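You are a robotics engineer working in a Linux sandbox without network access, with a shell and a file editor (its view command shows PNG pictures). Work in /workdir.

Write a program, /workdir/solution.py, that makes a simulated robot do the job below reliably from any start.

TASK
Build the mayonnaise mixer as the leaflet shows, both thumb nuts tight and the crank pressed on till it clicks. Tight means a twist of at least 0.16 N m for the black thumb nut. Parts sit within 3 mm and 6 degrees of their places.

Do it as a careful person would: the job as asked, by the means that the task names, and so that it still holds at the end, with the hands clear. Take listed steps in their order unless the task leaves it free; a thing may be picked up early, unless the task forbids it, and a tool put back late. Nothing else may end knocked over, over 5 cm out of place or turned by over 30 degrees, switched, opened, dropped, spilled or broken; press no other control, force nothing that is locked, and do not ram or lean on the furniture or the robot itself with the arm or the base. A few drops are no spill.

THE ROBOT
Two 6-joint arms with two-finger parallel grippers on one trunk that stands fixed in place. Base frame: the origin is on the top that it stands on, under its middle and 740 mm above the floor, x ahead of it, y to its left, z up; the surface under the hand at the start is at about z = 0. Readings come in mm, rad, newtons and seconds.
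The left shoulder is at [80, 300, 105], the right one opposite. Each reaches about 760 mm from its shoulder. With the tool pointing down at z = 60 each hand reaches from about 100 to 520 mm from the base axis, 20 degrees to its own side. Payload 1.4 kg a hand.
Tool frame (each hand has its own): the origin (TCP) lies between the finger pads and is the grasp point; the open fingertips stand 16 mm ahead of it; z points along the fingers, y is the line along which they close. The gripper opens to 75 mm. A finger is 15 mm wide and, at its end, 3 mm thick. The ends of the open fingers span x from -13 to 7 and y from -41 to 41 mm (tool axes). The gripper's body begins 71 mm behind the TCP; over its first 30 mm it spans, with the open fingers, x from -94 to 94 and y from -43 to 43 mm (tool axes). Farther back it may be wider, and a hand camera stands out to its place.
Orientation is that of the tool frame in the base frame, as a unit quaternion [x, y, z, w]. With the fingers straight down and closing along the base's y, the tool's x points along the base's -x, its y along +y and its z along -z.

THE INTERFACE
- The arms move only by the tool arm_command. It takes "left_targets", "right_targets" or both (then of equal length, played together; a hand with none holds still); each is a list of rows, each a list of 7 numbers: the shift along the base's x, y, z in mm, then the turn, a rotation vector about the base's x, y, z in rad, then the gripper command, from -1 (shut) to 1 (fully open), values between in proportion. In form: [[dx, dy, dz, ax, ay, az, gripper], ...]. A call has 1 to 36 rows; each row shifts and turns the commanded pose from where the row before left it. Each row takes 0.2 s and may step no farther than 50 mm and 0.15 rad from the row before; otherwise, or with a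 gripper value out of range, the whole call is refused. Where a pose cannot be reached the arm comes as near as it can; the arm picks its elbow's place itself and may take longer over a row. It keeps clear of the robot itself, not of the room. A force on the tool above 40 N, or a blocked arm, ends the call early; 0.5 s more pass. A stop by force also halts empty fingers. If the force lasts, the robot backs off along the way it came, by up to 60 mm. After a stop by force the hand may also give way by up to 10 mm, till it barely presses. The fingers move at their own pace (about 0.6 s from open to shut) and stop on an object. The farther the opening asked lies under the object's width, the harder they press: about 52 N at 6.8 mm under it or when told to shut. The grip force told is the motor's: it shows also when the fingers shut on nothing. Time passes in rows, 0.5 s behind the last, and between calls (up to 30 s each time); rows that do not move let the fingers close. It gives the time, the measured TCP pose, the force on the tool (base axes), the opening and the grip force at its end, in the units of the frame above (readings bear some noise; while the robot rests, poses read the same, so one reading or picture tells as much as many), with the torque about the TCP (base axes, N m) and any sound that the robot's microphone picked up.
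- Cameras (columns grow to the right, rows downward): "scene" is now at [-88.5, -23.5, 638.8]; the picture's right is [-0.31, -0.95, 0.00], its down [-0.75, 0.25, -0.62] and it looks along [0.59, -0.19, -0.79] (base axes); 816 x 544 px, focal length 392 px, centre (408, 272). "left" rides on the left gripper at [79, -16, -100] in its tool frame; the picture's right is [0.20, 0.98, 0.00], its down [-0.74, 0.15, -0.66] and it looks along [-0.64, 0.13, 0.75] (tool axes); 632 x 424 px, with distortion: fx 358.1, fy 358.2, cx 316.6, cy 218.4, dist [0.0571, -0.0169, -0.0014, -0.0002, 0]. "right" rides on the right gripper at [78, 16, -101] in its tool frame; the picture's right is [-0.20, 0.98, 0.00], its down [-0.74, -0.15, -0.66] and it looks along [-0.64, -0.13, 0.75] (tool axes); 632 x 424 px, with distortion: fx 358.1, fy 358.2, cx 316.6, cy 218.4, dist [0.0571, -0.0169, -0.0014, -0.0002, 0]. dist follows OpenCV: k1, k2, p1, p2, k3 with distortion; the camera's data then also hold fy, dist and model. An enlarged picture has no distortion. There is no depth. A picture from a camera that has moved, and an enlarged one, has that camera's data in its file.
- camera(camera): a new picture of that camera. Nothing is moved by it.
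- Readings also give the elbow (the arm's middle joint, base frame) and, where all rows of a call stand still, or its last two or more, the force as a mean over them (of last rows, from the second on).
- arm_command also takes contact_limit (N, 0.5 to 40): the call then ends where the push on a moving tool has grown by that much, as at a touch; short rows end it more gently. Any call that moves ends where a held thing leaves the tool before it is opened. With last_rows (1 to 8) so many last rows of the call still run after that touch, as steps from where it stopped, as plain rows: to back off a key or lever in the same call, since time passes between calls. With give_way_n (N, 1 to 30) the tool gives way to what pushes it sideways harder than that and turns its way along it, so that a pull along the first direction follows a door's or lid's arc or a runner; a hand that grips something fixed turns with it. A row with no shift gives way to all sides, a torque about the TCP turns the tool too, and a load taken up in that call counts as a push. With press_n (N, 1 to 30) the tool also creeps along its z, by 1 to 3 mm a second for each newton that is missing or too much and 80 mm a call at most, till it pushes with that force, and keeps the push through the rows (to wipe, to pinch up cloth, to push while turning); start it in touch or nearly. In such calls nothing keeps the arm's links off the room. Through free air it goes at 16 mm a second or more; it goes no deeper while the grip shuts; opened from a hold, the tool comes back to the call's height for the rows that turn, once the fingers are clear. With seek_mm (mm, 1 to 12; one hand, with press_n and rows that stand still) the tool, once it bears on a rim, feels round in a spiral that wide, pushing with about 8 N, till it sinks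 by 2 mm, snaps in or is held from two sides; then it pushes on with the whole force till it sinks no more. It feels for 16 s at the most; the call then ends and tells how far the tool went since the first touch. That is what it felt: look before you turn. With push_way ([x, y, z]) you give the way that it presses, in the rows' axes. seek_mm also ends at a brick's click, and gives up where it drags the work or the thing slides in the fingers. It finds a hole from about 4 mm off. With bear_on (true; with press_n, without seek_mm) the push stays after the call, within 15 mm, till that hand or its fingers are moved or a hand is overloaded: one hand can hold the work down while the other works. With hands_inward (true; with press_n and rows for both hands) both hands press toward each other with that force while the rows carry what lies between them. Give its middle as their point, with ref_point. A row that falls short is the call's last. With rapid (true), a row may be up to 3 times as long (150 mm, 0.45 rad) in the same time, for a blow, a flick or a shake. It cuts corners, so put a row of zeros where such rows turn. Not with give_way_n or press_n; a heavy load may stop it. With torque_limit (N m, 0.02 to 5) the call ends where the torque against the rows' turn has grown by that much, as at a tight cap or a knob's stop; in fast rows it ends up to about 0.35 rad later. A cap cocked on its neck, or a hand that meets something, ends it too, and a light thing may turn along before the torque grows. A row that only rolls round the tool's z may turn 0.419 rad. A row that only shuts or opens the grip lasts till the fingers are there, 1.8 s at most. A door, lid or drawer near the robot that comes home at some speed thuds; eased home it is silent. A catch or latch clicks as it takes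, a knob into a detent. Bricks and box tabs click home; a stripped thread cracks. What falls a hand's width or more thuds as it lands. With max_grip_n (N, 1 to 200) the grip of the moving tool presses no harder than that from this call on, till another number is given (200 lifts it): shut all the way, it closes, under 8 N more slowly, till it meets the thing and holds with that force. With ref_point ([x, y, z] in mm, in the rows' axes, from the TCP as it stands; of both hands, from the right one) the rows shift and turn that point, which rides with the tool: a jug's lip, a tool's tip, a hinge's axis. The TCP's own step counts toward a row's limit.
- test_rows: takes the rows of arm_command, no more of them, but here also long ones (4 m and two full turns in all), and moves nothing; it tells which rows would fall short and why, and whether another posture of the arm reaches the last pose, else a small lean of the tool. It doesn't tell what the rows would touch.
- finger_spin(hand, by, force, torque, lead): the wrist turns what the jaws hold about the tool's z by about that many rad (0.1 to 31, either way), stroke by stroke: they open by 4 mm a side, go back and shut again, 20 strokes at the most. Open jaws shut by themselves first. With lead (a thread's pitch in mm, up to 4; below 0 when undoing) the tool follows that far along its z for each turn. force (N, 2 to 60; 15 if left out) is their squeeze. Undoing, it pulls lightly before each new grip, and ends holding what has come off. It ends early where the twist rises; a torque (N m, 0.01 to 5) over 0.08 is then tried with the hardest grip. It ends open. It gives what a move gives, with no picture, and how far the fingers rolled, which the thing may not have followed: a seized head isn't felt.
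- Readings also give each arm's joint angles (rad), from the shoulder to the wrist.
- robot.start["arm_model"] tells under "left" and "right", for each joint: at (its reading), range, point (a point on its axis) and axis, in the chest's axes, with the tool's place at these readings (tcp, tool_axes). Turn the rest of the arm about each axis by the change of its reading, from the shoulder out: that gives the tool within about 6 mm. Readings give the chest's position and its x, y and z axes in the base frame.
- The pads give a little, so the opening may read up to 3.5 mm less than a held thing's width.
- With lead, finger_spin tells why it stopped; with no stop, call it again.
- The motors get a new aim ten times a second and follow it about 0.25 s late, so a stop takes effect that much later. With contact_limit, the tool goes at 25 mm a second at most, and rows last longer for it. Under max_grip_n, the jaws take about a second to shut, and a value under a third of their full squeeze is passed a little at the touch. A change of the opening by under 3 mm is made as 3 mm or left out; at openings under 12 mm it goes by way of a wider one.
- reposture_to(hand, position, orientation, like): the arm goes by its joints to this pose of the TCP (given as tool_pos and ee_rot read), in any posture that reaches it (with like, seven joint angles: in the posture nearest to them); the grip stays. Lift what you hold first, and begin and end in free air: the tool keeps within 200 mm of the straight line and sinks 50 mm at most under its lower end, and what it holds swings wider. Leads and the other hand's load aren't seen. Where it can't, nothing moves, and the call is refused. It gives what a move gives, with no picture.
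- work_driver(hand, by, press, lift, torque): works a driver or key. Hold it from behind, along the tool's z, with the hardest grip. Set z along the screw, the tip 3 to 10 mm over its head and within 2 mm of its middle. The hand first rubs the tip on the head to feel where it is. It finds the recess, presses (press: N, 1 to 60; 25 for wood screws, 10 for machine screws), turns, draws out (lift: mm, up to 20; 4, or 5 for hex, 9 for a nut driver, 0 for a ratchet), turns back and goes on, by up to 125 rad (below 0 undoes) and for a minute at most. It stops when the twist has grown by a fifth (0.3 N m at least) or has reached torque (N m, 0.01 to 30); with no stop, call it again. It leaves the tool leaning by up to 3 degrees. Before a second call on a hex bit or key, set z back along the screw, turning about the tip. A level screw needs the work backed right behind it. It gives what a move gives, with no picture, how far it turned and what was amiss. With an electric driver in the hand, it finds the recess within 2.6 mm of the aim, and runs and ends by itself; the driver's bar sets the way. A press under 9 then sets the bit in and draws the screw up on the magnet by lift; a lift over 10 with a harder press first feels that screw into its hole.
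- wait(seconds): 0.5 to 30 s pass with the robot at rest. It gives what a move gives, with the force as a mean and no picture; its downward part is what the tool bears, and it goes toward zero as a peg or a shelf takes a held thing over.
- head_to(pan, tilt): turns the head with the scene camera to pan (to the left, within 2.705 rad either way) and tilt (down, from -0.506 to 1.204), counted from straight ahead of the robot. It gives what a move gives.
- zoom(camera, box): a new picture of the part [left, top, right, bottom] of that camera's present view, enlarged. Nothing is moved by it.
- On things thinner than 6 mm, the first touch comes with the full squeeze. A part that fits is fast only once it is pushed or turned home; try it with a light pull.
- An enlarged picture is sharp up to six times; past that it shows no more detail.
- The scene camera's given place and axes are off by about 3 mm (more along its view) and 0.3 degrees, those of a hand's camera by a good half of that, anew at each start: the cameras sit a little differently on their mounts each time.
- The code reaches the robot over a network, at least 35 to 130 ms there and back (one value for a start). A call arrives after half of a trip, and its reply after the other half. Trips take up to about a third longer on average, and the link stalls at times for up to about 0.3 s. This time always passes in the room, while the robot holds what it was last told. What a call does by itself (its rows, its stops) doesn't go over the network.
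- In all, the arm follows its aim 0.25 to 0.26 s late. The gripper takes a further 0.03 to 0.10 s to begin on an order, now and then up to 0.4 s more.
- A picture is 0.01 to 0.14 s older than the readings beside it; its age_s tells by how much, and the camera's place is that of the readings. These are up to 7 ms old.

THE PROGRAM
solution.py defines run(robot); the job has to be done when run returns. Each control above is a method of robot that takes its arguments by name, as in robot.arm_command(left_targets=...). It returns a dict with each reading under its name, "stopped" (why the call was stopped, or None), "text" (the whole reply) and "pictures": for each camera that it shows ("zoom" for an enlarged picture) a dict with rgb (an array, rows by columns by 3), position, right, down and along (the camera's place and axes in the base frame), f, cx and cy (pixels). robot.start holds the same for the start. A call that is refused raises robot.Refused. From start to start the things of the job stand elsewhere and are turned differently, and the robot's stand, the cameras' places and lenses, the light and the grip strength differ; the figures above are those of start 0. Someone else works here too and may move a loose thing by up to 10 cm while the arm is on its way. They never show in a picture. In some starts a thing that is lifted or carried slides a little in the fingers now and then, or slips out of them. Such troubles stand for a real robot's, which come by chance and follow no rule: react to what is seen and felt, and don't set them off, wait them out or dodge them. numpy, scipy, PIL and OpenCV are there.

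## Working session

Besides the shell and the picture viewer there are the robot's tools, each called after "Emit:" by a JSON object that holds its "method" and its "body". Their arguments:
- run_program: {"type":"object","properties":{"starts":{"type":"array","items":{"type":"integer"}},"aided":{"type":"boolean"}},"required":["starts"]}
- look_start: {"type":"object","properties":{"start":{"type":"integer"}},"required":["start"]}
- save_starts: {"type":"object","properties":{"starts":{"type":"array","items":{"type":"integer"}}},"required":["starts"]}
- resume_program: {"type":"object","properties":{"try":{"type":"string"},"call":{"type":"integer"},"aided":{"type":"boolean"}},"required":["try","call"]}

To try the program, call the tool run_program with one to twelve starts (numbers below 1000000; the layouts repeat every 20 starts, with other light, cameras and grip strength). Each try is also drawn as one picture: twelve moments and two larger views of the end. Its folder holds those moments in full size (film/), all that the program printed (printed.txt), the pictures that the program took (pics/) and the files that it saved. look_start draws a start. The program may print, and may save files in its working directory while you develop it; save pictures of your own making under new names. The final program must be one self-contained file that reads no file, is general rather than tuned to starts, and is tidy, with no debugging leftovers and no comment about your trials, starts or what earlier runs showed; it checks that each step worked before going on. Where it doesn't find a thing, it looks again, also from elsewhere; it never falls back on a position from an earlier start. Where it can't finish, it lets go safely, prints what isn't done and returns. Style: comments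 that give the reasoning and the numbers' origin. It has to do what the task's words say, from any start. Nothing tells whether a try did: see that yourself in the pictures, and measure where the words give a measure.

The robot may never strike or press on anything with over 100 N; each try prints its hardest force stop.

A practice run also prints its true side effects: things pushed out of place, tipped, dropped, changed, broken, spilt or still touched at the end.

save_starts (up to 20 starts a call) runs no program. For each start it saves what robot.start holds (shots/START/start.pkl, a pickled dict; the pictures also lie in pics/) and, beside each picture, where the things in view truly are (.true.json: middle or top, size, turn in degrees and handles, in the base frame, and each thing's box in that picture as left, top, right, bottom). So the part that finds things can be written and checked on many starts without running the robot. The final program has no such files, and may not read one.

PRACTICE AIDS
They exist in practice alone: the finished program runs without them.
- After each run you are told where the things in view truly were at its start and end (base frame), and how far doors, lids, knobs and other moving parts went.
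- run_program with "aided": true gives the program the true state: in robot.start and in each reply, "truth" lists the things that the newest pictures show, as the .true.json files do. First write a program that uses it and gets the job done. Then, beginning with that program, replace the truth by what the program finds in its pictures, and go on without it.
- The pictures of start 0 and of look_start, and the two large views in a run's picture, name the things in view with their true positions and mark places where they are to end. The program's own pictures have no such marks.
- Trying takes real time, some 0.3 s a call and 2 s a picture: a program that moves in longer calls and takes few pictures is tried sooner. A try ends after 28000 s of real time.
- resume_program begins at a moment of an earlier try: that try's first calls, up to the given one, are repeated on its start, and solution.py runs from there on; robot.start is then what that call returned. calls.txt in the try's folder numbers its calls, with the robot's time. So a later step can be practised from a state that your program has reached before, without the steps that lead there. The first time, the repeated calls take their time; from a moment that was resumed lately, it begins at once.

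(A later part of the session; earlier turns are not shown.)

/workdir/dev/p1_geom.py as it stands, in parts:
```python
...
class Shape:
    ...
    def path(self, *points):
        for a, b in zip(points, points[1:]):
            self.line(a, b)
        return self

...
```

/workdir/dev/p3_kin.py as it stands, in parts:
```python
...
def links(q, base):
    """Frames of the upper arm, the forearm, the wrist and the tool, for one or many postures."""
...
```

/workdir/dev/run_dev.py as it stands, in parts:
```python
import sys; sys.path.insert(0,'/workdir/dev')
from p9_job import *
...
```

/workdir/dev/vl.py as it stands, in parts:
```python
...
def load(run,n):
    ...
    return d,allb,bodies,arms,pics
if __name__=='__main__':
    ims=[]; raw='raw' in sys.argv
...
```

```bash
cd /workdir; cat > /tmp/cl.py <<'E'
import sys,pickle,numpy as np
np.set_printoptions(linewidth=220,suppress=True,precision=1)
C=pickle.load(open(f'/workdir/runs/{sys.argv[1]}/calls.pkl','rb')); lo,hi=map(float,sys.argv[2:4]); prev=None
f=lambda v:'['+' '.join(f'{x*1000:4.0f}' for x in v)+']'
for c in C:
    if lo<c['t']<hi and prev: print(f"{c['t']:7.1f} {c['n']:2d}",c['T'][:3,3],'moved',f(c['read']-prev['read']),'aim-read',f(c['aim']-c['read']),'lo',f(c['lags'][0]),'hi',f(c['lags'][1]),c['F'])
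    prev=c
E
python /tmp/cl.py 030_start130 55 72; echo; python /tmp/cl.py 030_start132 57 72; echo; python /tmp/cl.py 030_start122 1300 1330
```

```text
   62.4 21 [470.  -35.1 159.2] moved [1050 1010 -1016  -42  -52 1460] aim-read [  11   32  -32  -18  -13   16] lo [  -9  -19  -19  -22  -17  -15] hi [   9   19   13   24   17   14] [-5.1, -2.6, -2.4]
   63.9  3 [470.3 -34.9 144.3] moved [   2   -7   68  -41  -16   14] aim-read [   9  -40    6  -24  -19   14] lo [  -9  -19  -25  -20  -15  -15] hi [  10   26   13   24   17   15] [4.7, 2.6, 1.7]
   66.6  1 [471.2 -36.  143.4] moved [  -2    2    0    0    2   -2] aim-read [   0    0    0    0    0    0] lo [  -8  -19  -15  -24  -19  -16] hi [   8   19   15   24   19   16] [0.3, -0.4, -0.7]
   68.8  8 [461.6 -42.2 170.1] moved [   0    9 -133  124    0    0] aim-read [   0   29  -30   30    0    0] lo [  -8  -19  -15  -24  -19  -16] hi [   8   19   15   24   19   16] [-4.1, -3.6, -3.5]

   64.3 23 [488.3 -36.3 162.3] moved [1073 1055 -1115  -72   63 1685] aim-read [   7   12   12    5   14   16] lo [  -9  -20  -15  -20  -15  -13] hi [  11   19   13   19   18   15] [-3.1, -1.9, -1.8]
   66.4  5 [477.1 -44.8 144.8] moved [   9   -2   62   25  -19   33] aim-read [   8  -38    4    1  -17   12] lo [  -9  -20   -2   -8  -15  -13] hi [   9   15   13   19   16   16] [4.8, 2.8, 2.4]
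   69.5  1 [477.4 -46.2 143.8] moved [  -2   -4   11   -5    2   -2] aim-read [   0    2   -4    1    0    0] lo [  -8  -19  -15  -24  -19  -16] hi [   8   19   15   24   19   16] [-2.3, -1.0, -1.4]
   71.6  8 [487.8 -36.1 177. ] moved [   6   49 -215   61    3   10] aim-read [   9   27  -25  126   18   12] lo [  -8  -19  -15  -24  -19  -16] hi [   8   19   15   24   19   16] [-1.4, -2.7, -1.6]

 1300.3  3 [424.8  -4.7  53.3] moved [   5    2  -14   14    0    0] aim-read [   7   37  -42   41   48   75] lo [  -5  -44  -36  -34   -5   49] hi [   8   33   17   34   44   70] [-4.4, -3.8, -0.6]
 1302.0  5 [426.9  -4.6  36.5] moved [  -3    7   56  -65    7    2] aim-read [  -4   31   13  -19   46   79] lo [  -5  -44  -39  -34   -5   49] hi [   7   35   17   38   46   70] [1.2, 1.1, 6.5]
 1303.4  4 [428.4  -5.7  48.1] moved [  -2  -25   -2    7    6    4] aim-read [  -2  -24  -41   46   40   75] lo [  -4  -44  -39  -26   -5   49] hi [   7   33   15   38   46   70] [-0.1, 0.6, -2.4]
 1304.8  4 [424.4  -6.6  39. ] moved [   0   21   -2   12  -11    0] aim-read [  -2   33  -39   38    1   75] lo [  -4  -34  -40  -26   -5   49] hi [   7   33   15   42   46   70] [-4.2, -3.5, -1.7]
 1306.4  5 [425.8  -4.9  36. ] moved [   0    2    9  -19   -3    0] aim-read [  -2   31   24  -28    4   75] lo [  -4  -34  -40  -26   -2   49] hi [   7   33   15   40   46   70] [1.3, 2.4, 9.9]
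 1307.2  1 [425.2  -4.8  36.9] moved [   2   -2    0    2    3    0] aim-read [  -0    1  -13    5   19   59] lo [  -4  -34  -40  -26   -2   49] hi [   7   33   15   40   46   70] [-0.1, 0.6, 2.9]
 1308.1  1 [425.6  -4.5  37.4] moved [   0    0   -2    0    0    0] aim-read [  -0    1  -11    5   19   59] lo [  -4  -34  -40  -26   -2   49] hi [   7   33   15   40   46   70] [0.8, 1.2, 0.9]
 1310.3  8 [421.   -5.1  69.2] moved [   7  -38  -61   87    5    1] aim-read [  10  -28  -32   39   43   79] lo [  -4  -34  -40  -26   -2   49] hi [   7   33   15   40   46   70] [0.6, -1.0, -2.6]
 1319.0 26 [473.3 -61.9  60.5] moved [-351  148 -127  138 -942 -1778] aim-read [  -5    7   50  -66  -11   72] lo [  -4  -34  -40  -26   -2   49] hi [   7   33   15   40   46   70] [0.3, 0.6, 1.2]
 1320.5  4 [474.9 -60.1  65.8] moved [ -10  154 -274  211  -47  -21] aim-read [  -6   -6   42  -47  -16   78] lo [  -5  -34  -40  -41   -7   60] hi [   7   20   30   40   46   70] [-7.4, -1.6, -1.6]
 1321.9  4 [476.1 -58.9  53.2] moved [   0    5   43  -47   -5    2] aim-read [  -6  -64   69  -81  -15   86] lo [  -5  -34  -25  -41  -11   69] hi [   7    7   30   25   46   70] [6.0, 0.8, 1.1]
 1323.1  3 [476.5 -58.2  53.9] moved [   0   -2    2   -4   -4    0] aim-read [  -6  -77   82  -92  -13   86] lo [  -5  -49  -25  -56  -13   69] hi [   7    7   45   25   46   70] [4.2, 0.3, 0.5]
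 1324.2  3 [477.4 -57.5  58.2] moved [   0  -14    9  -10   -3    0] aim-read [  -6  -78   88  -95  -10   86] lo [  -5  -63  -25  -70  -13   69] hi [   7    7   60   25   46   70] [6.5, 2.2, 1.2]
 1326.0  6 [471.7 -43.8  41.8] moved [  36  -40  131 -138   19   45] aim-read [   5  -65   66  -76   29   94] lo [  -5  -70  -25  -70  -13   69] hi [   7    7   70   25   46   70] [7.6, 0.4, 0.9]
 1327.2  3 [484.5 -36.9  54.8] moved [   0    7  -61   -9  -14    0] aim-read [   5    5   31  -67  -15   94] lo [  -5  -68  -25  -70  -13   69] hi [   6    7   68   25   37   70] [-6.0, -1.2, -0.8]
```

```bash
cd /workdir; cat > /tmp/lag.py <<'E'
import sys,pickle,re,glob; sys.path.insert(0,'/workdir/dev')
from p3_kin import *
import matplotlib; matplotlib.use('Agg'); import matplotlib.pyplot as plt
def grav(q):
    """potential's gradient; masses guessed"""
    def U(q):
        u,f,w,t=links(q,np.zeros(3))
        z=lambda T,p:(T[...,2,:3]@np.array(p,float)+T[...,2,3])
        return 9.81e-3*(1.4*z(u,[0,0,132])+1.0*z(f,[125,0,50])+.45*z(w,[-40,0,10])+.4*z(w,[0,0,10])+.75*z(t,[-35,0,-100]))
    return np.stack([(U(q+1e-4*e)-U(q-1e-4*e))/2e-4 for e in np.eye(6)],-1)
def data(run):
    C=pickle.load(open(f'/workdir/runs/{run}/calls.pkl','rb'))
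    t=np.array([c['t'] for c in C]); R=np.array([c['read'] for c in C]); A=np.array([c['aim'] for c in C]); n=np.array([c['n'] for c in C]); op=np.array([c['opening'] for c in C])
    D=np.diff(R,axis=0,prepend=R[:1]); return t,R,A,D,n,op
if __name__=='__main__':
  runs=sys.argv[1:]
  fig,ax=plt.subplots(len(runs),7,figsize=(19,2.9*len(runs)))
  for i,run in enumerate(runs):
    t,R,A,D,n,op=data(run); G=grav(R)
    tn=float(re.search(r'== left thumb nut carried.* t (\d+)',open(f'/workdir/runs/{run}/log.txt').read()).group(1))
    for j in range(6):
        ok=(t<tn)&(t>60)&(abs(D[:,j])>.008)&(n<14)
        ax[i,j].scatter(G[ok,j] if j else t[ok],1000*(A-R)[ok,j],c=np.where(D[ok,j]>0,'r','b'),s=5); ax[i,j].set_ylim(-60,60); ax[i,j].grid()
    ok=abs(D[:,5])>.008; ax[i,6].scatter(t[ok],1000*(A-R)[ok,5],c=np.where(D[ok,5]>0,'r','b'),s=4); ax[i,6].set_ylim(-110,110); ax[i,0].set_ylabel(run)
  plt.tight_layout(); plt.savefig('/tmp/s.png',dpi=100)
E
python /tmp/lag.py 030_start122 030_start130 030_start132 030_start121
```

```text
Traceback (most recent call last):
  File "/tmp/lag.py", line 3, in <module>
    import matplotlib; matplotlib.use('Agg'); import matplotlib.pyplot as plt
    ^^^^^^^^^^^^^^^^^
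ModuleNotFoundError: No module named 'matplotlib'
```

View /tmp/s.png

```text
The path /tmp/s.png does not exist. Please provide a valid path.
```

```bash
cd /workdir; ls; ls dev runs; wc -l dev/p*.py; cat dev/run_dev.py
```

```text
dev
pics
runs
shots
solution.py
start0
states
dev:
__pycache__
brief.sh
dbg.py
devlog.py
ex.py
ex2.py
kin0.py
models_dev.py
p1_geom.py
p2_vision.py
p3_kin.py
p4_parts.py
p5_arm.py
p6_find.py
p7_bench.py
p8_plan.py
p9_job.py
run_dev.py
sheet.py
vc.py
vl.py

runs:
002_start0
003_start0
004_start0
005_start0
006_start4
007_start4
008_start0
008_start1
008_start12
008_start2
008_start3
008_start5
008_start7
008_start9
009_start3
010_start3
011_start3
012_start3
013_start3
014_start3
015_start3
016_start3
017_start3
018_start3
019_start3
020_start3
021_start3
022_start3
023_start3
024_start3
025_start3
026_start1
026_start2
027_start1
028_start1
029_start104
029_start105
029_start106
029_start107
029_start109
029_start111
030_start120
030_start121
030_start122
030_start123
030_start128
030_start130
030_start132
030_start133
030_start134
030_start135
030_start136
030_start137
   266 dev/p1_geom.py
   238 dev/p2_vision.py
   111 dev/p3_kin.py
   227 dev/p4_parts.py
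   205 dev/p5_arm.py
   141 dev/p6_find.py
   263 dev/p7_bench.py
   293 dev/p8_plan.py
   475 dev/p9_job.py
  2219 total
import sys; sys.path.insert(0,'/workdir/dev')
from p9_job import *
import devlog, pickle, traceback, re, time
np.set_printoptions(linewidth=200,suppress=True,precision=3)
def run(robot):
    robot=devlog.Counting(robot); out=sys.stdout; sys.stdout=open('log.txt','w',buffering=1)
    try:
        if robot.start['time_s']>0: job=devlog.restore(robot); import ex2; ex2.go(job)
        else: job=Job(robot); job.get_ready()
        job.build()
        checkpoint(job,'end')
        job.withdraw()
        print('LEFT',[p.name for p in job.parts if not p.done],'cpu',round(time.process_time()))
    except Exception: traceback.print_exc(file=sys.stdout)
    sys.stdout=out
    for l in open('log.txt'):
        if re.match(r'[a-zA-Z ]+: |LEFT|Traceback|\w+Error',l): print(l[:130].rstrip())
    devlog.save(); pickle.dump(robot.truth,open('truth.pkl','wb'))
```

```bash
cd /workdir/dev; cat p1_geom.py p3_kin.py p4_parts.py
```

```text
import functools
import itertools
import re

import cv2
import numpy as np
from scipy.linalg import eigvalsh
from scipy.sparse.csgraph import dijkstra
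from scipy.spatial.distance import cdist
from scipy.spatial.transform import Rotation


# ------------------------------------------------------------------ poses
# A pose is a 4 x 4 matrix; lengths are mm, angles rad.

X, Y, Z = np.eye(3)
deg = np.radians
norm = np.linalg.norm


def pose(p=(0, 0, 0), R=None):
    T = np.eye(4)
    T[:3, 3] = p
    if R is not None:
        T[:3, :3] = R
    return T


def rot(v):
    return Rotation.from_rotvec(v).as_matrix()


def rotvec(R):
    return Rotation.from_matrix(R[..., :3, :3]).as_rotvec()


def up(height):
    return pose(Z * height)


def turn(v):
    return pose(R=rot(v))


def inv(T):
    return pose(-T[:3, :3].T @ T[:3, 3], T[:3, :3].T)


def true_up(T):
    """T with its axes made square again, so that rounding errors don't pile up."""
    U, _, Vt = np.linalg.svd(T[:3, :3])
    return pose(T[:3, 3], U @ Vt)


def apply(T, points):
    return np.asarray(points, float) @ T[:3, :3].T + T[:3, 3]


def unit(v):
    return v / (norm(v, axis=-1, keepdims=True) + 1e-12)


def angle(a, b):
    return np.arccos(np.clip(unit(a) @ unit(b), -1, 1))


def swing(a, b):
    """The shortest turn that takes direction a to b, as a rotation vector."""
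    axis = np.cross(a, b)
    if norm(axis) < 1e-9:
        axis = np.cross(a, X if abs(a[0]) < 0.9 else Y)
    return unit(axis) * angle(a, b)


def moved(T, step):
    """T shifted by step[:3] and turned about its own origin by step[3:] (outer axes)."""
    return pose(T[:3, 3] + step[:3], rot(step[3:]) @ T[:3, :3])


def step_to(A, B):
    """The step for which moved(A, step) is B."""
    return np.r_[B[:3, 3] - A[:3, 3], rotvec(B[:3, :3] @ A[:3, :3].T)]


# ------------------------------------------------------------------ shapes

class Shape:
    """A thing's form in its own frame, built of turned pieces, blocks and balls.

    The one description gives the edges to look for in pictures, tells what hides what,
    and gives distances for keeping clear."""

    def __init__(self, pitch=1.5, slack=0.1):
        self.pitch = pitch                      # mm between the points on an edge
        self.slack = slack                      # mm by which the real thing may differ
        self.lines = np.zeros((0, 6))           # point and direction of sharp edges
        self.cones = np.zeros((0, 8))           # x, y, z0, z1, r0, r1, has an outline, bore
        self.rounds = []                        # wires and rounded edges: the ends of the axis, radius, is a wire
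        self.blocks = []                        # each: its planes (normal, offset)
        self.balls = np.zeros((0, 4))           # centre and radius
        self.skin = np.zeros((0, 3))            # points on the surface, its corners among them

    def line(self, a, b):
        a, b = np.array(a, float), np.array(b, float)
        n = int(norm(b - a) / self.pitch + 0.613) or 1
        points = a + np.outer((np.arange(n) + 0.5) / n, b - a)
        self.lines = np.r_[self.lines, np.c_[points, np.tile(unit(b - a), (n, 1))]]
        return self

    def path(self, *points):
            self.line(a, b)
        return self

    def circle(self, r, z, at=(0, 0)):
        a = np.linspace(0, 2 * np.pi, int(2 * np.pi * r / self.pitch + 8.613), endpoint=False)
        c, s = np.cos(a), np.sin(a)
        self.lines = np.r_[self.lines, np.c_[at[0] + r * c, at[1] + r * s, z + 0 * a, -s, c, 0 * a]]
        return self

    def turned(self, profile, at=(0, 0), rims=None, outline=True, bore=0):
        """A solid of revolution through (radius, height) pairs from the bottom up.
        rims: which of these pairs show as sharp circles (all, if left out).
        With a bore it is a thin or clear wall, which hides nothing."""
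        around = np.arange(16) * np.pi / 8
        for (r0, z0), (r1, z1) in zip(profile, profile[1:]):
            if z1 > z0:
                self.cones = np.r_[self.cones, [[*at, z0, z1, r0, r1, outline, bore]]]
                for r, z in np.linspace((r0, z0), (r1, z1), int((z1 - z0) / 25) + 2):
                    a = around[::1 if r > 15 else 2 if r > 5 else 4]
                    self.skin = np.r_[self.skin, np.c_[at[0] + r * np.cos(a), at[1] + r * np.sin(a), z + 0 * a]]
        for i, (r, z) in enumerate(profile):
            if rims is None or i in rims:
                self.circle(r, z, at)
        return self

    def box(self, xs, ys, zs, edges=True):
        corners = np.array(list(itertools.product(xs, ys, zs)), float)
        for i, j in itertools.combinations(range(8), 2):
            if i ^ j in (1, 2, 4):
                self.skin = np.r_[self.skin, np.linspace(*corners[[i, j]], int(norm(corners[i] - corners[j]) / 15) + 2)]
                if edges:
                    self.line(corners[i], corners[j])
        self.blocks.append(np.c_[np.r_[-np.eye(3), np.eye(3)], np.r_[corners[0], -corners[7]]])
        return self

    def slab(self, x, y, height, r):
        """A plate of half-widths x and y, whose upper edges are rounded by r."""
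        corners = np.array([(i * (x - r), j * (y - r), height - r) for i, j in ((1, 1), (1, -1), (-1, -1), (-1, 1))])
        self.rounds += [(a, b, r, False) for a, b in zip(corners, np.roll(corners, -1, 0))]
        return self.box((1 - x, x - 1), (1 - y, y - 1), (0, height - r), False).box(
            (r - x, x - r), (r - y, y - r), (0, height), False)

    def wire(self, r, *points):
        self.rounds += [(a, b, r, True) for a, b in zip(np.array(points), np.array(points[1:]))]
        return self

    def beads(self, balls):
        self.balls = np.r_[self.balls, balls]
        self.skin = np.r_[self.skin, *[balls[:, :3] + balls[:, 3:] * way for way in (-1, 1)]]
        return self

    def edges(self, eye):
        """Sharp edges, and the outlines that the turned pieces have when seen from eye."""
        out = [self.lines]
        for x, y, z0, z1, r0, r1, outline, _ in self.cones:
            k = (r1 - r0) / (z1 - z0)
            cos = (r0 + k * (eye[2] - z0)) / (np.hypot(eye[0] - x, eye[1] - y) + 1e-9)
            n = int((z1 - z0) / self.pitch + 0.213)
            if outline and n and abs(cos) < 1:
                h = (np.arange(n) + 0.5) / n * (z1 - z0)
                for a in np.arctan2(eye[1] - y, eye[0] - x) + np.arccos(cos) * np.array([1, -1]):
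                    along = np.array([k * np.cos(a), k * np.sin(a), 1])
                    foot = [x + r0 * np.cos(a), y + r0 * np.sin(a), z0]
                    out.append(np.c_[foot + np.outer(h, along), np.tile(unit(along), (n, 1))])
        for a, b, r, wire in self.rounds:
            way, n = unit(b - a), int(norm(b - a) / self.pitch)
            across = unit(np.cross(way, eye - a))
            for side in (across, -across):
                # On its near side a plate's rounded edge has no outline; it shades off into its shadow.
                if wire or (side @ np.cross(Z, way) > 0 and side[2] > -0.2):
                    out.append(np.c_[np.linspace(a, b, n) + r * side, np.tile(way, (n, 1))])
        return np.concatenate(out)

    def middle(self):
        return (self.skin.min(0) + self.skin.max(0)) / 2

    def radius(self):
        return norm(self.skin - self.middle, axis=1).max()

    def hides(self, points, eye, grow=-0.25):
        """Which points are hidden from eye. Shrunk a little, a solid leaves its own edges in view."""
        hidden = np.zeros(len(points), bool)
        middle, radius = self.middle, self.radius
        rays = eye - points
        t = np.clip(((middle - points) * rays).sum(1) / (rays * rays).sum(1), 0, 1)
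        near = norm(points + t[:, None] * rays - middle, axis=1) < radius + grow + 1
        p, d = points[near], rays[near]
        hit = np.zeros(len(p), bool)
        x, y, z0, z1, r0, r1 = self.cones[self.cones[:, 7] == 0, :6].T
        if len(x) and len(p):
            px, py, pz = p[:, :1] - x, p[:, 1:2] - y, p[:, 2:]
            dx, dy, dz = d[:, :1], d[:, 1:2], d[:, 2:] + 1e-9
            ta, tb = (z0 - grow / 2 - pz) / dz, (z1 + grow / 2 - pz) / dz
            t0, t1 = np.maximum(np.minimum(ta, tb), 0), np.minimum(np.maximum(ta, tb), 1)
            k = (r1 - r0) / (z1 - z0)
            r, dr = r0 + grow + k * (pz - z0), k * dz
            a, b, c = dx * dx + dy * dy - dr * dr, px * dx + py * dy - r * dr, px * px + py * py - r * r
            inside = [(a * t + 2 * b) * t + c < 0 for t in (t0, t1, np.clip(-b / (a + 1e-12), t0, t1))]
            hit |= ((t1 > t0) & np.any(inside, 0)).any(1)
        for planes in self.blocks if len(p) else []:
            gap, rate = p @ planes[:, :3].T + planes[:, 3] - grow, d @ planes[:, :3].T + 1e-12
            t = -gap / rate
            hit |= np.where(rate < 0, t, 0).max(1).clip(0) < np.where(rate > 0, t, 1).min(1).clip(None, 1)
        # A camera isn't hidden by its own housing.
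        balls = self.balls[norm(self.balls[:, :3] - eye, axis=1) > self.balls[:, 3] + 20]
        if len(balls) and len(p):
            to, way = balls[:, :3] - eye, -unit(d)
            t = (way @ to.T).clip(0, norm(d, axis=1)[:, None])
            hit |= ((to * to).sum(1) - 2 * t * (way @ to.T) + t * t < (balls[:, 3] + grow) ** 2).any(1)
        hidden[near] = hit
        return hidden

    def distance(self, points):
        """How far each point is from the solid; below naught inside it."""
        best = np.full(len(points), 1e9)
        x, y, z0, z1, r0, r1, _, bore = self.cones.T
        if len(x):
            z, r = points[:, 2:], np.hypot(points[:, :1] - x, points[:, 1:2] - y)
            k = (r1 - r0) / (z1 - z0)
            side = (r - r0 - k * (np.clip(z, z0, z1) - z0)) / np.hypot(1, k)
            side = np.where(bore > 0, np.maximum(side, bore - r), side)
            end = np.maximum(z0 - z, z - z1)
            best = np.where((side > 0) & (end > 0), np.hypot(side, end), np.maximum(side, end)).min(1)
        for planes in self.blocks:
            gaps = points @ planes[:, :3].T + planes[:, 3]
            best = np.minimum(best, norm(gaps.clip(0), axis=1) + gaps.max(1).clip(None, 0))
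        if len(self.balls):
            best = np.minimum(best, (cdist(points, self.balls[:, :3]) - self.balls[:, 3]).min(1))
        return best


class Body:
    """A frame, with or without a shape, that stands in the room or rides on a parent."""

    def __init__(self, name, shape=None, T=None, parent=None, grow=-0.25):
        self.name, self.shape, self.parent, self.grow = name, shape, parent, grow
        self.local = np.eye(4) if T is None else T

    @property
    def T(self):
        return self.local if self.parent is None else self.parent.T @ self.local

    @T.setter
    def T(self, T):
        self.local = true_up(T if self.parent is None else inv(self.parent.T) @ T)

    def attach(self, parent):
        T = self.T
        self.parent = parent
        self.T = T

    def rides_on(self, other):
        return self is other or (self.parent is not None and self.parent.rides_on(other))
from p2_vision import *  #DEV


# ------------------------------------------------------------------ an arm's geometry
# Lengths from robot.start["arm_model"], turned back to the posture with all links square.

SHOULDERS = {"left": np.array([60.0, 300.0, 105.0]), "right": np.array([60.0, -300.0, 105.0])}
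SHOULDER_OUT, UPPER_ARM, FOREARM, FOREARM_UP, WRIST = 20.0, 264.0, 245.0, 60.0, 74.0
TCP_IN_WRIST = np.array([44.0, 0.0, 166.3])     # tool axes: the fingers stand off the roll axis
LOWEST = np.array([-2.583, -1.536, 0.035, -1.536, 0.035, -2.059])
HIGHEST = np.array([3.019, 2.059, 3.054, 1.536, 3.107, 2.059])
TOOL_IN_ROLL = np.c_[-Z, Y, X]


def about(axis, angles):
    """The turn about that axis, for one angle or an array of them."""
    K, a = np.cross(np.eye(3), axis), np.asarray(angles)[..., None, None]
    return np.eye(3) + np.sin(a) * K + (1 - np.cos(a)) * (K @ K)


def links(q, base):
    """Frames of the upper arm, the forearm, the wrist and the tool, for one or many postures."""
    q = np.asarray(q, float)
    q1, q2, q3, q4, q5, q6 = np.moveaxis(q, -1, 0)
    waist = about(Z, q1)
    upper, fore, wrist = (waist @ about(Y, a) for a in (q2, q2 + q3 - np.pi / 2, q2 + q3 + q4 - np.pi / 2))
    tool = wrist @ about(Z, np.pi / 2 - q5) @ about(X, q6) @ TOOL_IN_ROLL
    shoulder = base + waist @ (SHOULDER_OUT * X)
    elbow = shoulder + upper @ (UPPER_ARM * Z)
    centre = elbow + fore @ [FOREARM, 0, FOREARM_UP] + wrist @ (WRIST * X)
    T = np.zeros((4,) + q.shape[:-1] + (4, 4))
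    T[..., :3, :3] = upper, fore, wrist, tool
    T[..., :3, 3] = shoulder, elbow, centre, centre + tool @ TCP_IN_WRIST
    T[..., 3, 3] = 1
    return T


def inverse(T, base):
    """The posture (elbow up) for one or many tool poses; NaN where the arm is too short."""
    R = T[..., :3, :3]
    centre = T[..., :3, 3] - R @ TCP_IN_WRIST - base
    q1 = np.arctan2(centre[..., 1], centre[..., 0])
    M = about(Z, -q1) @ R @ TOOL_IN_ROLL.T
    pitch = np.arctan2(-M[..., 2, 0], M[..., 0, 0])
    q5 = np.pi / 2 - np.arcsin(M[..., 1, 0].clip(-1, 1))
    q6 = np.arctan2(-M[..., 1, 2], M[..., 1, 1])
    out = np.hypot(centre[..., 0], centre[..., 1]) - SHOULDER_OUT - WRIST * np.cos(pitch)
    up = centre[..., 2] + WRIST * np.sin(pitch)
    fore, span = np.hypot(FOREARM, FOREARM_UP), np.hypot(out, up)
    cos = (span ** 2 - UPPER_ARM ** 2 - fore ** 2) / (2 * UPPER_ARM * fore)
    bend = np.arccos(np.where(abs(cos) < 1, cos, np.nan))
    q2 = np.arctan2(out, up) - np.arctan2(fore * np.sin(bend), UPPER_ARM + fore * np.cos(bend))
    q3 = bend + np.arctan2(FOREARM_UP, FOREARM)
    return np.stack([q1, q2, q3, pitch - q2 - q3 + np.pi / 2, q5, q6], -1)


def jacobian(q):
    """The tool's step (mm, rad) for each joint's rad."""
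    T, *others = links(q + 1e-5 * np.eye(7, 6, -1), np.zeros(3))[3]
    return np.array([step_to(T, other) for other in others]).T / 1e-5


def room_in_joints(q):
    """How far the tightest joint is from its end; below naught where there is no such posture."""
    return np.nan_to_num(np.minimum(q - LOWEST, HIGHEST - q).min(-1), nan=-1)


# ------------------------------------------------------------------ an arm's bulk
# Measured in the scene camera's pictures of the arm; tool axes unless told otherwise.

TIP = 16.0                                      # the fingertips stand this far ahead of the TCP
# Along a finger, from its tip back: z, the x of its slanted edge, and its thickness.
FINGER = np.array([(TIP, -6, 2.8), (-12, -30, 7), (-38, -53, 18), (-56, -95, 26), (-80, -95, 26)])
FINGER_EDGE = 6.3                               # the x of its straight edge, which faces the camera


def finger_balls():
    """Balls that fill the finger on the +y side, with its pad at y = 0."""
    balls = []
    for z in (14.6, 11.5, 8, 4, -1, -7, -14, -23, -34, -48, -66):
        back, thick = (np.interp(-z, -FINGER[:, 0], FINGER[:, k]) for k in (1, 2))
        r = thick / 2
        balls += [(x, r, z, r) for x in np.linspace(back + r, FINGER_EDGE - r, 4 if z > 10 else 5)]
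    return np.array(balls)


def finger_outline(side):
    """The outline of a finger as its hand's camera sees it."""
    points = [(6.6, 25.8, -56.4), (6.8, 7.1, -11.5), (6.1, 2.8, 15.8), (6.1, 0, 15.8), (-5.9, 0, 15.8),
              (-30, 0.75, -12.3), (-53, 2.4, -38.3)]
    shape = Shape(slack=0.05).path(*np.array(points) * [1, side, 1])
    shape.skin = np.array(points)
    return shape


FINGER_BALLS = finger_balls()
# All but the fingers are given 4 mm more than they measure, since nothing aims them.
BALLS_ON_LINKS = (
    np.array([(0, 0, z, 48) for z in (90, 150, 210, 264)], float),
    np.array([(30, 0, 55, 55)] + [(x, 0, 60, 42) for x in (85, 135, 185)], float),
    np.array([(-74, 0, 0, 48), (-35, 0, 25, 42), (0, 0, 38, 42), (0, 0, 0, 38)], float),
    np.array([(x, y, -80, 21) for x in (-82, -56, -30, -5) for y in (-28, 0, 28)]
             + [(-44, 0, -108, 36), (-44, 0, -138, 36), (-84, 0, -108, 24)], float))


def hand_balls(opening, camera):
    """The gripper's balls at that opening, with the camera on its stalk."""
    finger = FINGER_BALLS + [0, opening / 2, 0, 0]
    housing = camera[:3, 3] - 19 * camera[:3, 2]
    stalk = np.c_[np.linspace((0, 0, -120), housing, 7)[:-1], np.full(6, 11)]
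    return np.r_[finger, finger * [1, -1, 1, 1], BALLS_ON_LINKS[3], stalk, [[*housing, 25]]]
from p3_kin import *  #DEV


# ------------------------------------------------------------------ the kit
# Sizes were measured by laying these shapes over enlarged pictures of the parts. Each frame has
# z up from the part's underside as built in, and x along the stand toward the crank's end.

POSTS, JAR_AT, BEARINGS, AXLE, BOSS = (-95, 95), (-20, 0), (-39, -1), (48, 0), (-20, -38)
BOARD_TOP, REST_TOP = 12, 20                    # above the table
FOOT_TOP, POST_TOP, ROD_TOP = 12, 128, 176      # above the stand's underside
BOARD_HALF = np.array([160.5, 340.5])


def stand_shape():
    shape = Shape().turned([(59, FOOT_TOP), (59, 23.4)], JAR_AT, rims=[1], bore=53).circle(55, 23.4, JAR_AT)
    for x in POSTS:
        shape.turned([(7.9, FOOT_TOP), (7.9, POST_TOP), (3, POST_TOP), (3, ROD_TOP - 1), (2, ROD_TOP)], (x, 0), [0, 1, 4])
    return shape


def rack_shape():
    """The two cups and the two sleeves that are fixed on the board, in the board's frame."""
    shape = Shape(slack=0.3)
    for at, outer, inner, top in (((-95, 295), 19.8, 15.7, 46.6), ((-95, 215), 19.8, 15.7, 46.6),
                                  ((115, -225), 8.4, 4.6, 30), ((115, -300), 8.4, 4.6, 30)):
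        shape.turned([(outer, BOARD_TOP), (outer, top)], at, rims=[1], bore=inner).circle(inner, top, at)
    return shape


def rests_shape():
    """The two bars on the board that the strap lies on."""
    return (Shape().box((22, 58), (-63.5, -56.5), (BOARD_TOP, REST_TOP), False)
            .box((22, 58), (76.5, 83.5), (BOARD_TOP, REST_TOP), False))


def room_shape():
    """The table, the two walls, and room for the cloths and tins beside the board; board's frame."""
    return (Shape(slack=1).box((-450, 400), (-600, 900), (-50, 0), False)
            .box((390, 440), (-600, 900), (0, 800), False).box((-900, 400), (-640, -585), (0, 800), False)
            .box((-180, 300), (365, 650), (0, 55), False).box((-70, 90), (-585, -405), (0, 45), False))


def leaflet_shape():
    """A sheet of 420 by 300 mm, x into it and z up along it, with the lines that frame its steps."""
    shape = Shape(4, 0.6).box((0, 8), (-210, 210), (0, 300), False).path((0, 210, 0), (0, 210, 300), (0, -210, 300), (0, -210, 0))
    for z in (7.5, 95, 183, 270):
        shape.line((0, -201, z), (0, 201, z))
    for y in np.linspace(-201, 201, 6):
        shape.line((0, y, 95), (0, y, 270))
    return shape


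def gear_shape(teeth, tip, root, height):
    shape = Shape()
    for k in range(teeth):
        shape.path(*[(r * np.cos(2 * np.pi * (k + at) / teeth), r * np.sin(2 * np.pi * (k + at) / teeth), height)
                     for r, at in ((root, -0.3), (tip, -0.16), (tip, 0.16), (root, 0.3), (root, 0.7))])
    return shape.turned([((tip + root) / 2, 0), ((tip + root) / 2, height)], rims=[], outline=False)


def bridge_shape():
    shape = Shape().box((-107, 107), (-26, 26), (0, 8))
    for x in POSTS:
        shape.turned([(9, 8), (9, 28)], (x, 0)).circle(3.5, 28, (x, 0))
    for x in BEARINGS:
        shape.circle(18.8, 8, (x, 0)).circle(16.6, 8, (x, 0))
    shape.turned([(10, 8), (10, 11), (4, 11), (4, 22.5), (3, 23.5)], AXLE, rims=[0, 1, 2, 4])
    return shape.turned([(10, 0), (10, 22)], BOSS).circle(6.3, 22, BOSS)


def beater_shape():
    shape = Shape().turned([(3, 0), (3, 98), (13.4, 98), (16.3, 101), (16.3, 109), (18.5, 109), (18.5, 112),
                            (4, 112), (4, 126), (3, 127)], rims=[2, 3, 5, 6, 7, 9])
    for a in np.arange(1, 8, 2) * np.pi / 4:
        shape.wire(1, *[(r * np.cos(a), r * np.sin(a), z) for r, z in ((2, 1), (13.7, 7.5), (13.7, 65), (3, 80))])
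    # The loops take up the room that they sweep, but hide nothing.
    return shape.turned([(3, 0), (14.7, 8), (14.7, 65), (3, 81)], rims=[], outline=False, bore=0.1)


def strap_shape():
    shape = Shape().box((-107, 107), (-14, 14), (0, 6)).circle(7.9, 6, AXLE)
    for x in POSTS:
        shape.circle(3.7, 6, (x, 0))
    return shape


def crank_shape():
    return (Shape().turned([(11.7, 0), (11.7, 17)]).circle(5.3, 0).box((10, 47), (-6, 6), (0, 5.6))
            .turned([(4.9, 5.6), (8.8, 16.5), (8.9, 31.7), (4.6, 37)], KNOB, rims=[3]))


KNOB = (41, 0)
PLAIN = 0.66                                    # the share of a thing's edges that a picture shows, as a rule
ROUND = np.arange(24) * np.pi / 12              # headings of the hand about a round hold


class Kind:
    """What is alike in parts of one sort.

    holds: where the fingers can take it, as (x, y, the height that they must stay above, width,
    headings, what speaks against it). guides: the heights above its seat at which it has to find
    a hole or a pin. tilts: in degrees, how it lies as laid out, and how it can lie after a fall.
    down: the tilts at which it can be put down. yaws: the turns about its own axis that look
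    different. tint: its colour and some points inside the pieces that have it. spins: it may sit
    at any turn. leans: it can lean on the board's edge. sides: by how much the fingers may be
    askew to its flanks. play: the tilts at which it can be brought in, as its holes are wide.
    pinches: its height, if it can be taken by its top and underside when it lies on its side.
    catch: the height at which a thread or a snap stops it from sinking any farther by itself.
    spares: more holds, which are too far from its hole to build it in by, but do to turn it over."""

    def __init__(self, shape, holds, guides, tilts=((0,), ()), down=(0,), yaws=(0,), tint=None, plain=PLAIN,
                 teeth=0, spins=True, leans=False, sides=(0,), play=(0,), pinches=(), catch=0, spares=()):
        self.shape, self.holds, self.guides, self.tilts, self.down = shape, holds, guides, tilts, down
        self.tint, self.plain, self.teeth, self.spins, self.leans = tint, plain, teeth, spins, leans
        self.sides, self.play, self.pinches, self.catch, self.spares = sides, play, pinches, catch, spares
        self.yaws = np.arange(3) * 2 * np.pi / 3 / teeth if teeth else yaws


def ring_of(radius, z):
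    return np.c_[radius * np.cos(ROUND[::3]), radius * np.sin(ROUND[::3]), np.full(8, z)]


KINDS = {
    "jar": Kind(Shape().turned([(52, 0), (52, 105)], bore=48.6).circle(48.6, 105),
                [(50.3 * np.cos(a), 50.3 * np.sin(a), 84, 3.4, [a + np.pi / 2, a - np.pi / 2], 0) for a in ROUND],
                guides=[9], plain=0.45),
    "bridge": Kind(bridge_shape(), [(*BOSS, 0, 20, ROUND, 0), (*BOSS, 8, 20, ROUND, 0)], guides=[48],
                   yaws=np.arange(72) * np.pi / 36, spins=False,
                   tint=("green", [(x, y, 8) for x in (-75, 25, 72) for y in (-18, 18)])),
    "beater": Kind(beater_shape(), [(0, 0, 112, 8, ROUND, 0), (0, 0, 80, 6, ROUND, 0.5)], guides=[108, 10], tilts=((0,), (88,)), down=(88,), teeth=4, plain=0.6),
    "small gear": Kind(gear_shape(25, 21.5, 17.3, 8).turned([(11, 8), (11, 15)]).circle(4.3, 15),
                       [(0, 0, 8, 22, ROUND, 0), (0, 0, 0, 43, ROUND, 0.3)], guides=[16], tilts=((0,), (180,)),
                       teeth=25, tint=("cream", ring_of(13, 8)), leans=True),
    "large gear": Kind(gear_shape(40, 32, 28.5, 8).turned([(10.7, 8), (10.7, 15), (7, 15), (7, 45), (5, 45),
                                                           (5, 57), (4, 58)], rims=[0, 1, 2, 3, 6]),
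                       [(0, 0, 26, 14, ROUND, 0)], guides=[12.5], tilts=((0,), (118,)),
                       teeth=40, tint=("brass", ring_of(22, 5)), plain=0.58),
    "strap": Kind(strap_shape(), [(x, 0, z, 28, [0, np.pi], abs(x) / 60 + z / 6 + 1)
                                  for x in (0, -10, 10, -20, 20) for z in (-6, -0.5)],
                  sides=(-15, -12, -9, 0, 9, 12, 15), play=(-8, -4, 0, 4, 8), guides=[41, 28, 20], yaws=np.arange(72) * np.pi / 36, spins=False,
                  tint=("steel", [(x, 0, 6) for x in (-75, -40, -5, 25, 72)])),
    "nut": Kind(Shape().turned([(6.5, 0), (6.5, 4.5), (13.3, 4.5), (13.3, 16)]).circle(3.1, 16).circle(3.1, 0),
                [(0, 0, 2, 26.6, ROUND, 0)], guides=[14], catch=6, tilts=((0,), (90, 180)), tint=("black", ring_of(8, 10)), leans=True),
    "crank": Kind(crank_shape(), [(0, 0, 1, 23.4, ROUND, 0), (0, 0, 6, 23.4, ROUND, 0.1)], guides=[13], catch=7,
                  tilts=((89, -89), (0,)), down=(0, 89, -89), spins=False, yaws=np.arange(36) * np.pi / 18, pinches=[17],
                  spares=[(*KNOB, 16, 17.8, ROUND, 1)],
                  tint=("red", [(*KNOB, z) for z in (17, 22, 27, 32)]), plain=0.58),
    "funnel": Kind(Shape().turned([(4.5, 0), (4.5, 20), (9, 20), (9, 39), (24, 59), (24, 73)],
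                                  rims=[0, 2, 4, 5]).circle(20.4, 73),
                   [(0, 0, 57, 48, ROUND, 0), (0, 0, 22, 18, ROUND, 0.3)], guides=[20], tilts=((0,), (72, 180)), down=(72,)),
    "pin": Kind(Shape().turned([(3.5, 0), (3.5, 59), (6, 59), (7.9, 61), (7.9, 74), (6, 76)], rims=[3, 4, 5]),
                [(0, 0, 63, 16, ROUND, 0)], guides=[50], tilts=((0,), (86, 180)), down=(86,), plain=0.56,
                tint=("red", [(0, 0, z) for z in (64, 68, 72)])),
}


class Part(Body):
    """A part of the mixer, and its seat: where the leaflet shows it, in the frame of what bears it."""

    def __init__(self, name, kind, bearer, seat):
        self.kind = KINDS[kind]
        super().__init__(name, self.kind.shape)
        self.bearer, self.seat = bearer, pose(seat)
        self.known = self.done = False
        self.came_from = None                   # where it last lay on the board
        self.failed = []                        # poses of the tool in which it was taken to no avail

    @property
    def place(self):
        """Its seat on the bearer as that sits now. However a bearer has spun, the heading is the stand's."""
        T = self.bearer.T @ self.seat
        if isinstance(self.bearer, Part) and self.bearer.kind.spins:
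            axes = self.bearer.place[:3, :3]
            T[:3, :3] = rot(swing(axes[:, 2], T[:3, 2])) @ axes
        return T

    @property
    def height(self):
        return (inv(self.place) @ self.T)[2, 3]

    @property
    def threaded(self):
        """Is it over its seat, and low enough to be on its pins or in its hole?"""
        x, y, z = (inv(self.place) @ self.T)[:3, 3]
        return np.hypot(x, y) < 8 and -5 < z < self.kind.guides[0] + 3

    @property
    def caught(self):
        """Has it got as far as its thread or snap?"""
        return self.threaded and self.kind.catch > 0 and self.height < self.kind.catch + 2.5

    @property
    def guided(self):
        """Is it so far on all of its pins that it can't but stay on them?"""
        return self.threaded and self.height < self.kind.guides[-1] - 6

    def miss(self):
        """How far it is off its place: mm and rad."""
        step = step_to(self.place, self.T)
        return norm(step[:3]), angle(self.T[:3, 2], self.place[:3, 2]) if self.kind.spins else norm(step[3:])

    @property
    def in_place(self):
        """The task allows 3 mm and 6 degrees; one degree is kept for the pictures' error."""
        off, askew = self.miss()
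        return off < 3 and askew < deg(5)

    def goals(self):
        """The poses in which it can be brought to its seat, and what speaks against each."""
        ways = list(itertools.product(ROUND if self.kind.spins else [0], deg(self.kind.play)))
        return (np.array([self.place @ turn(Z * yaw) @ turn(X * tilt) for yaw, tilt in ways]),
                np.array([30 * tilt ** 2 for _, tilt in ways]))


def parts_in_order(stand):
    """The parts in the order of the leaflet's steps 2 to 11; step 1, the stand, is there already."""
    jar = Part("jar", "jar", stand, (*JAR_AT, FOOT_TOP + 2))
    bridge = Part("bridge", "bridge", stand, (0, 0, POST_TOP))
    sides = ("left", "right")
    beaters = [Part(f"{side} beater", "beater", bridge, (x, 0, -100)) for side, x in zip(sides, BEARINGS)]
    gears = [Part(f"{side} small gear", "small gear", beater, (0, 0, 112)) for side, beater in zip(sides, beaters)]
    large = Part("large gear", "large gear", bridge, (*AXLE, 11))
    strap = Part("strap", "strap", stand, (0, 0, POST_TOP + 28))
    nuts = [Part(f"{side} thumb nut", "nut", stand, (x, 0, POST_TOP + 34)) for side, x in zip(sides, POSTS)]
    crank = Part("crank", "crank", large, (0, 0, 45))
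    funnel = Part("funnel", "funnel", bridge, (*BOSS, 2))
    return [jar, bridge, *beaters, *gears, large, strap, *nuts, crank, funnel, Part("drip pin", "pin", funnel, (0, 0, 23))]
```

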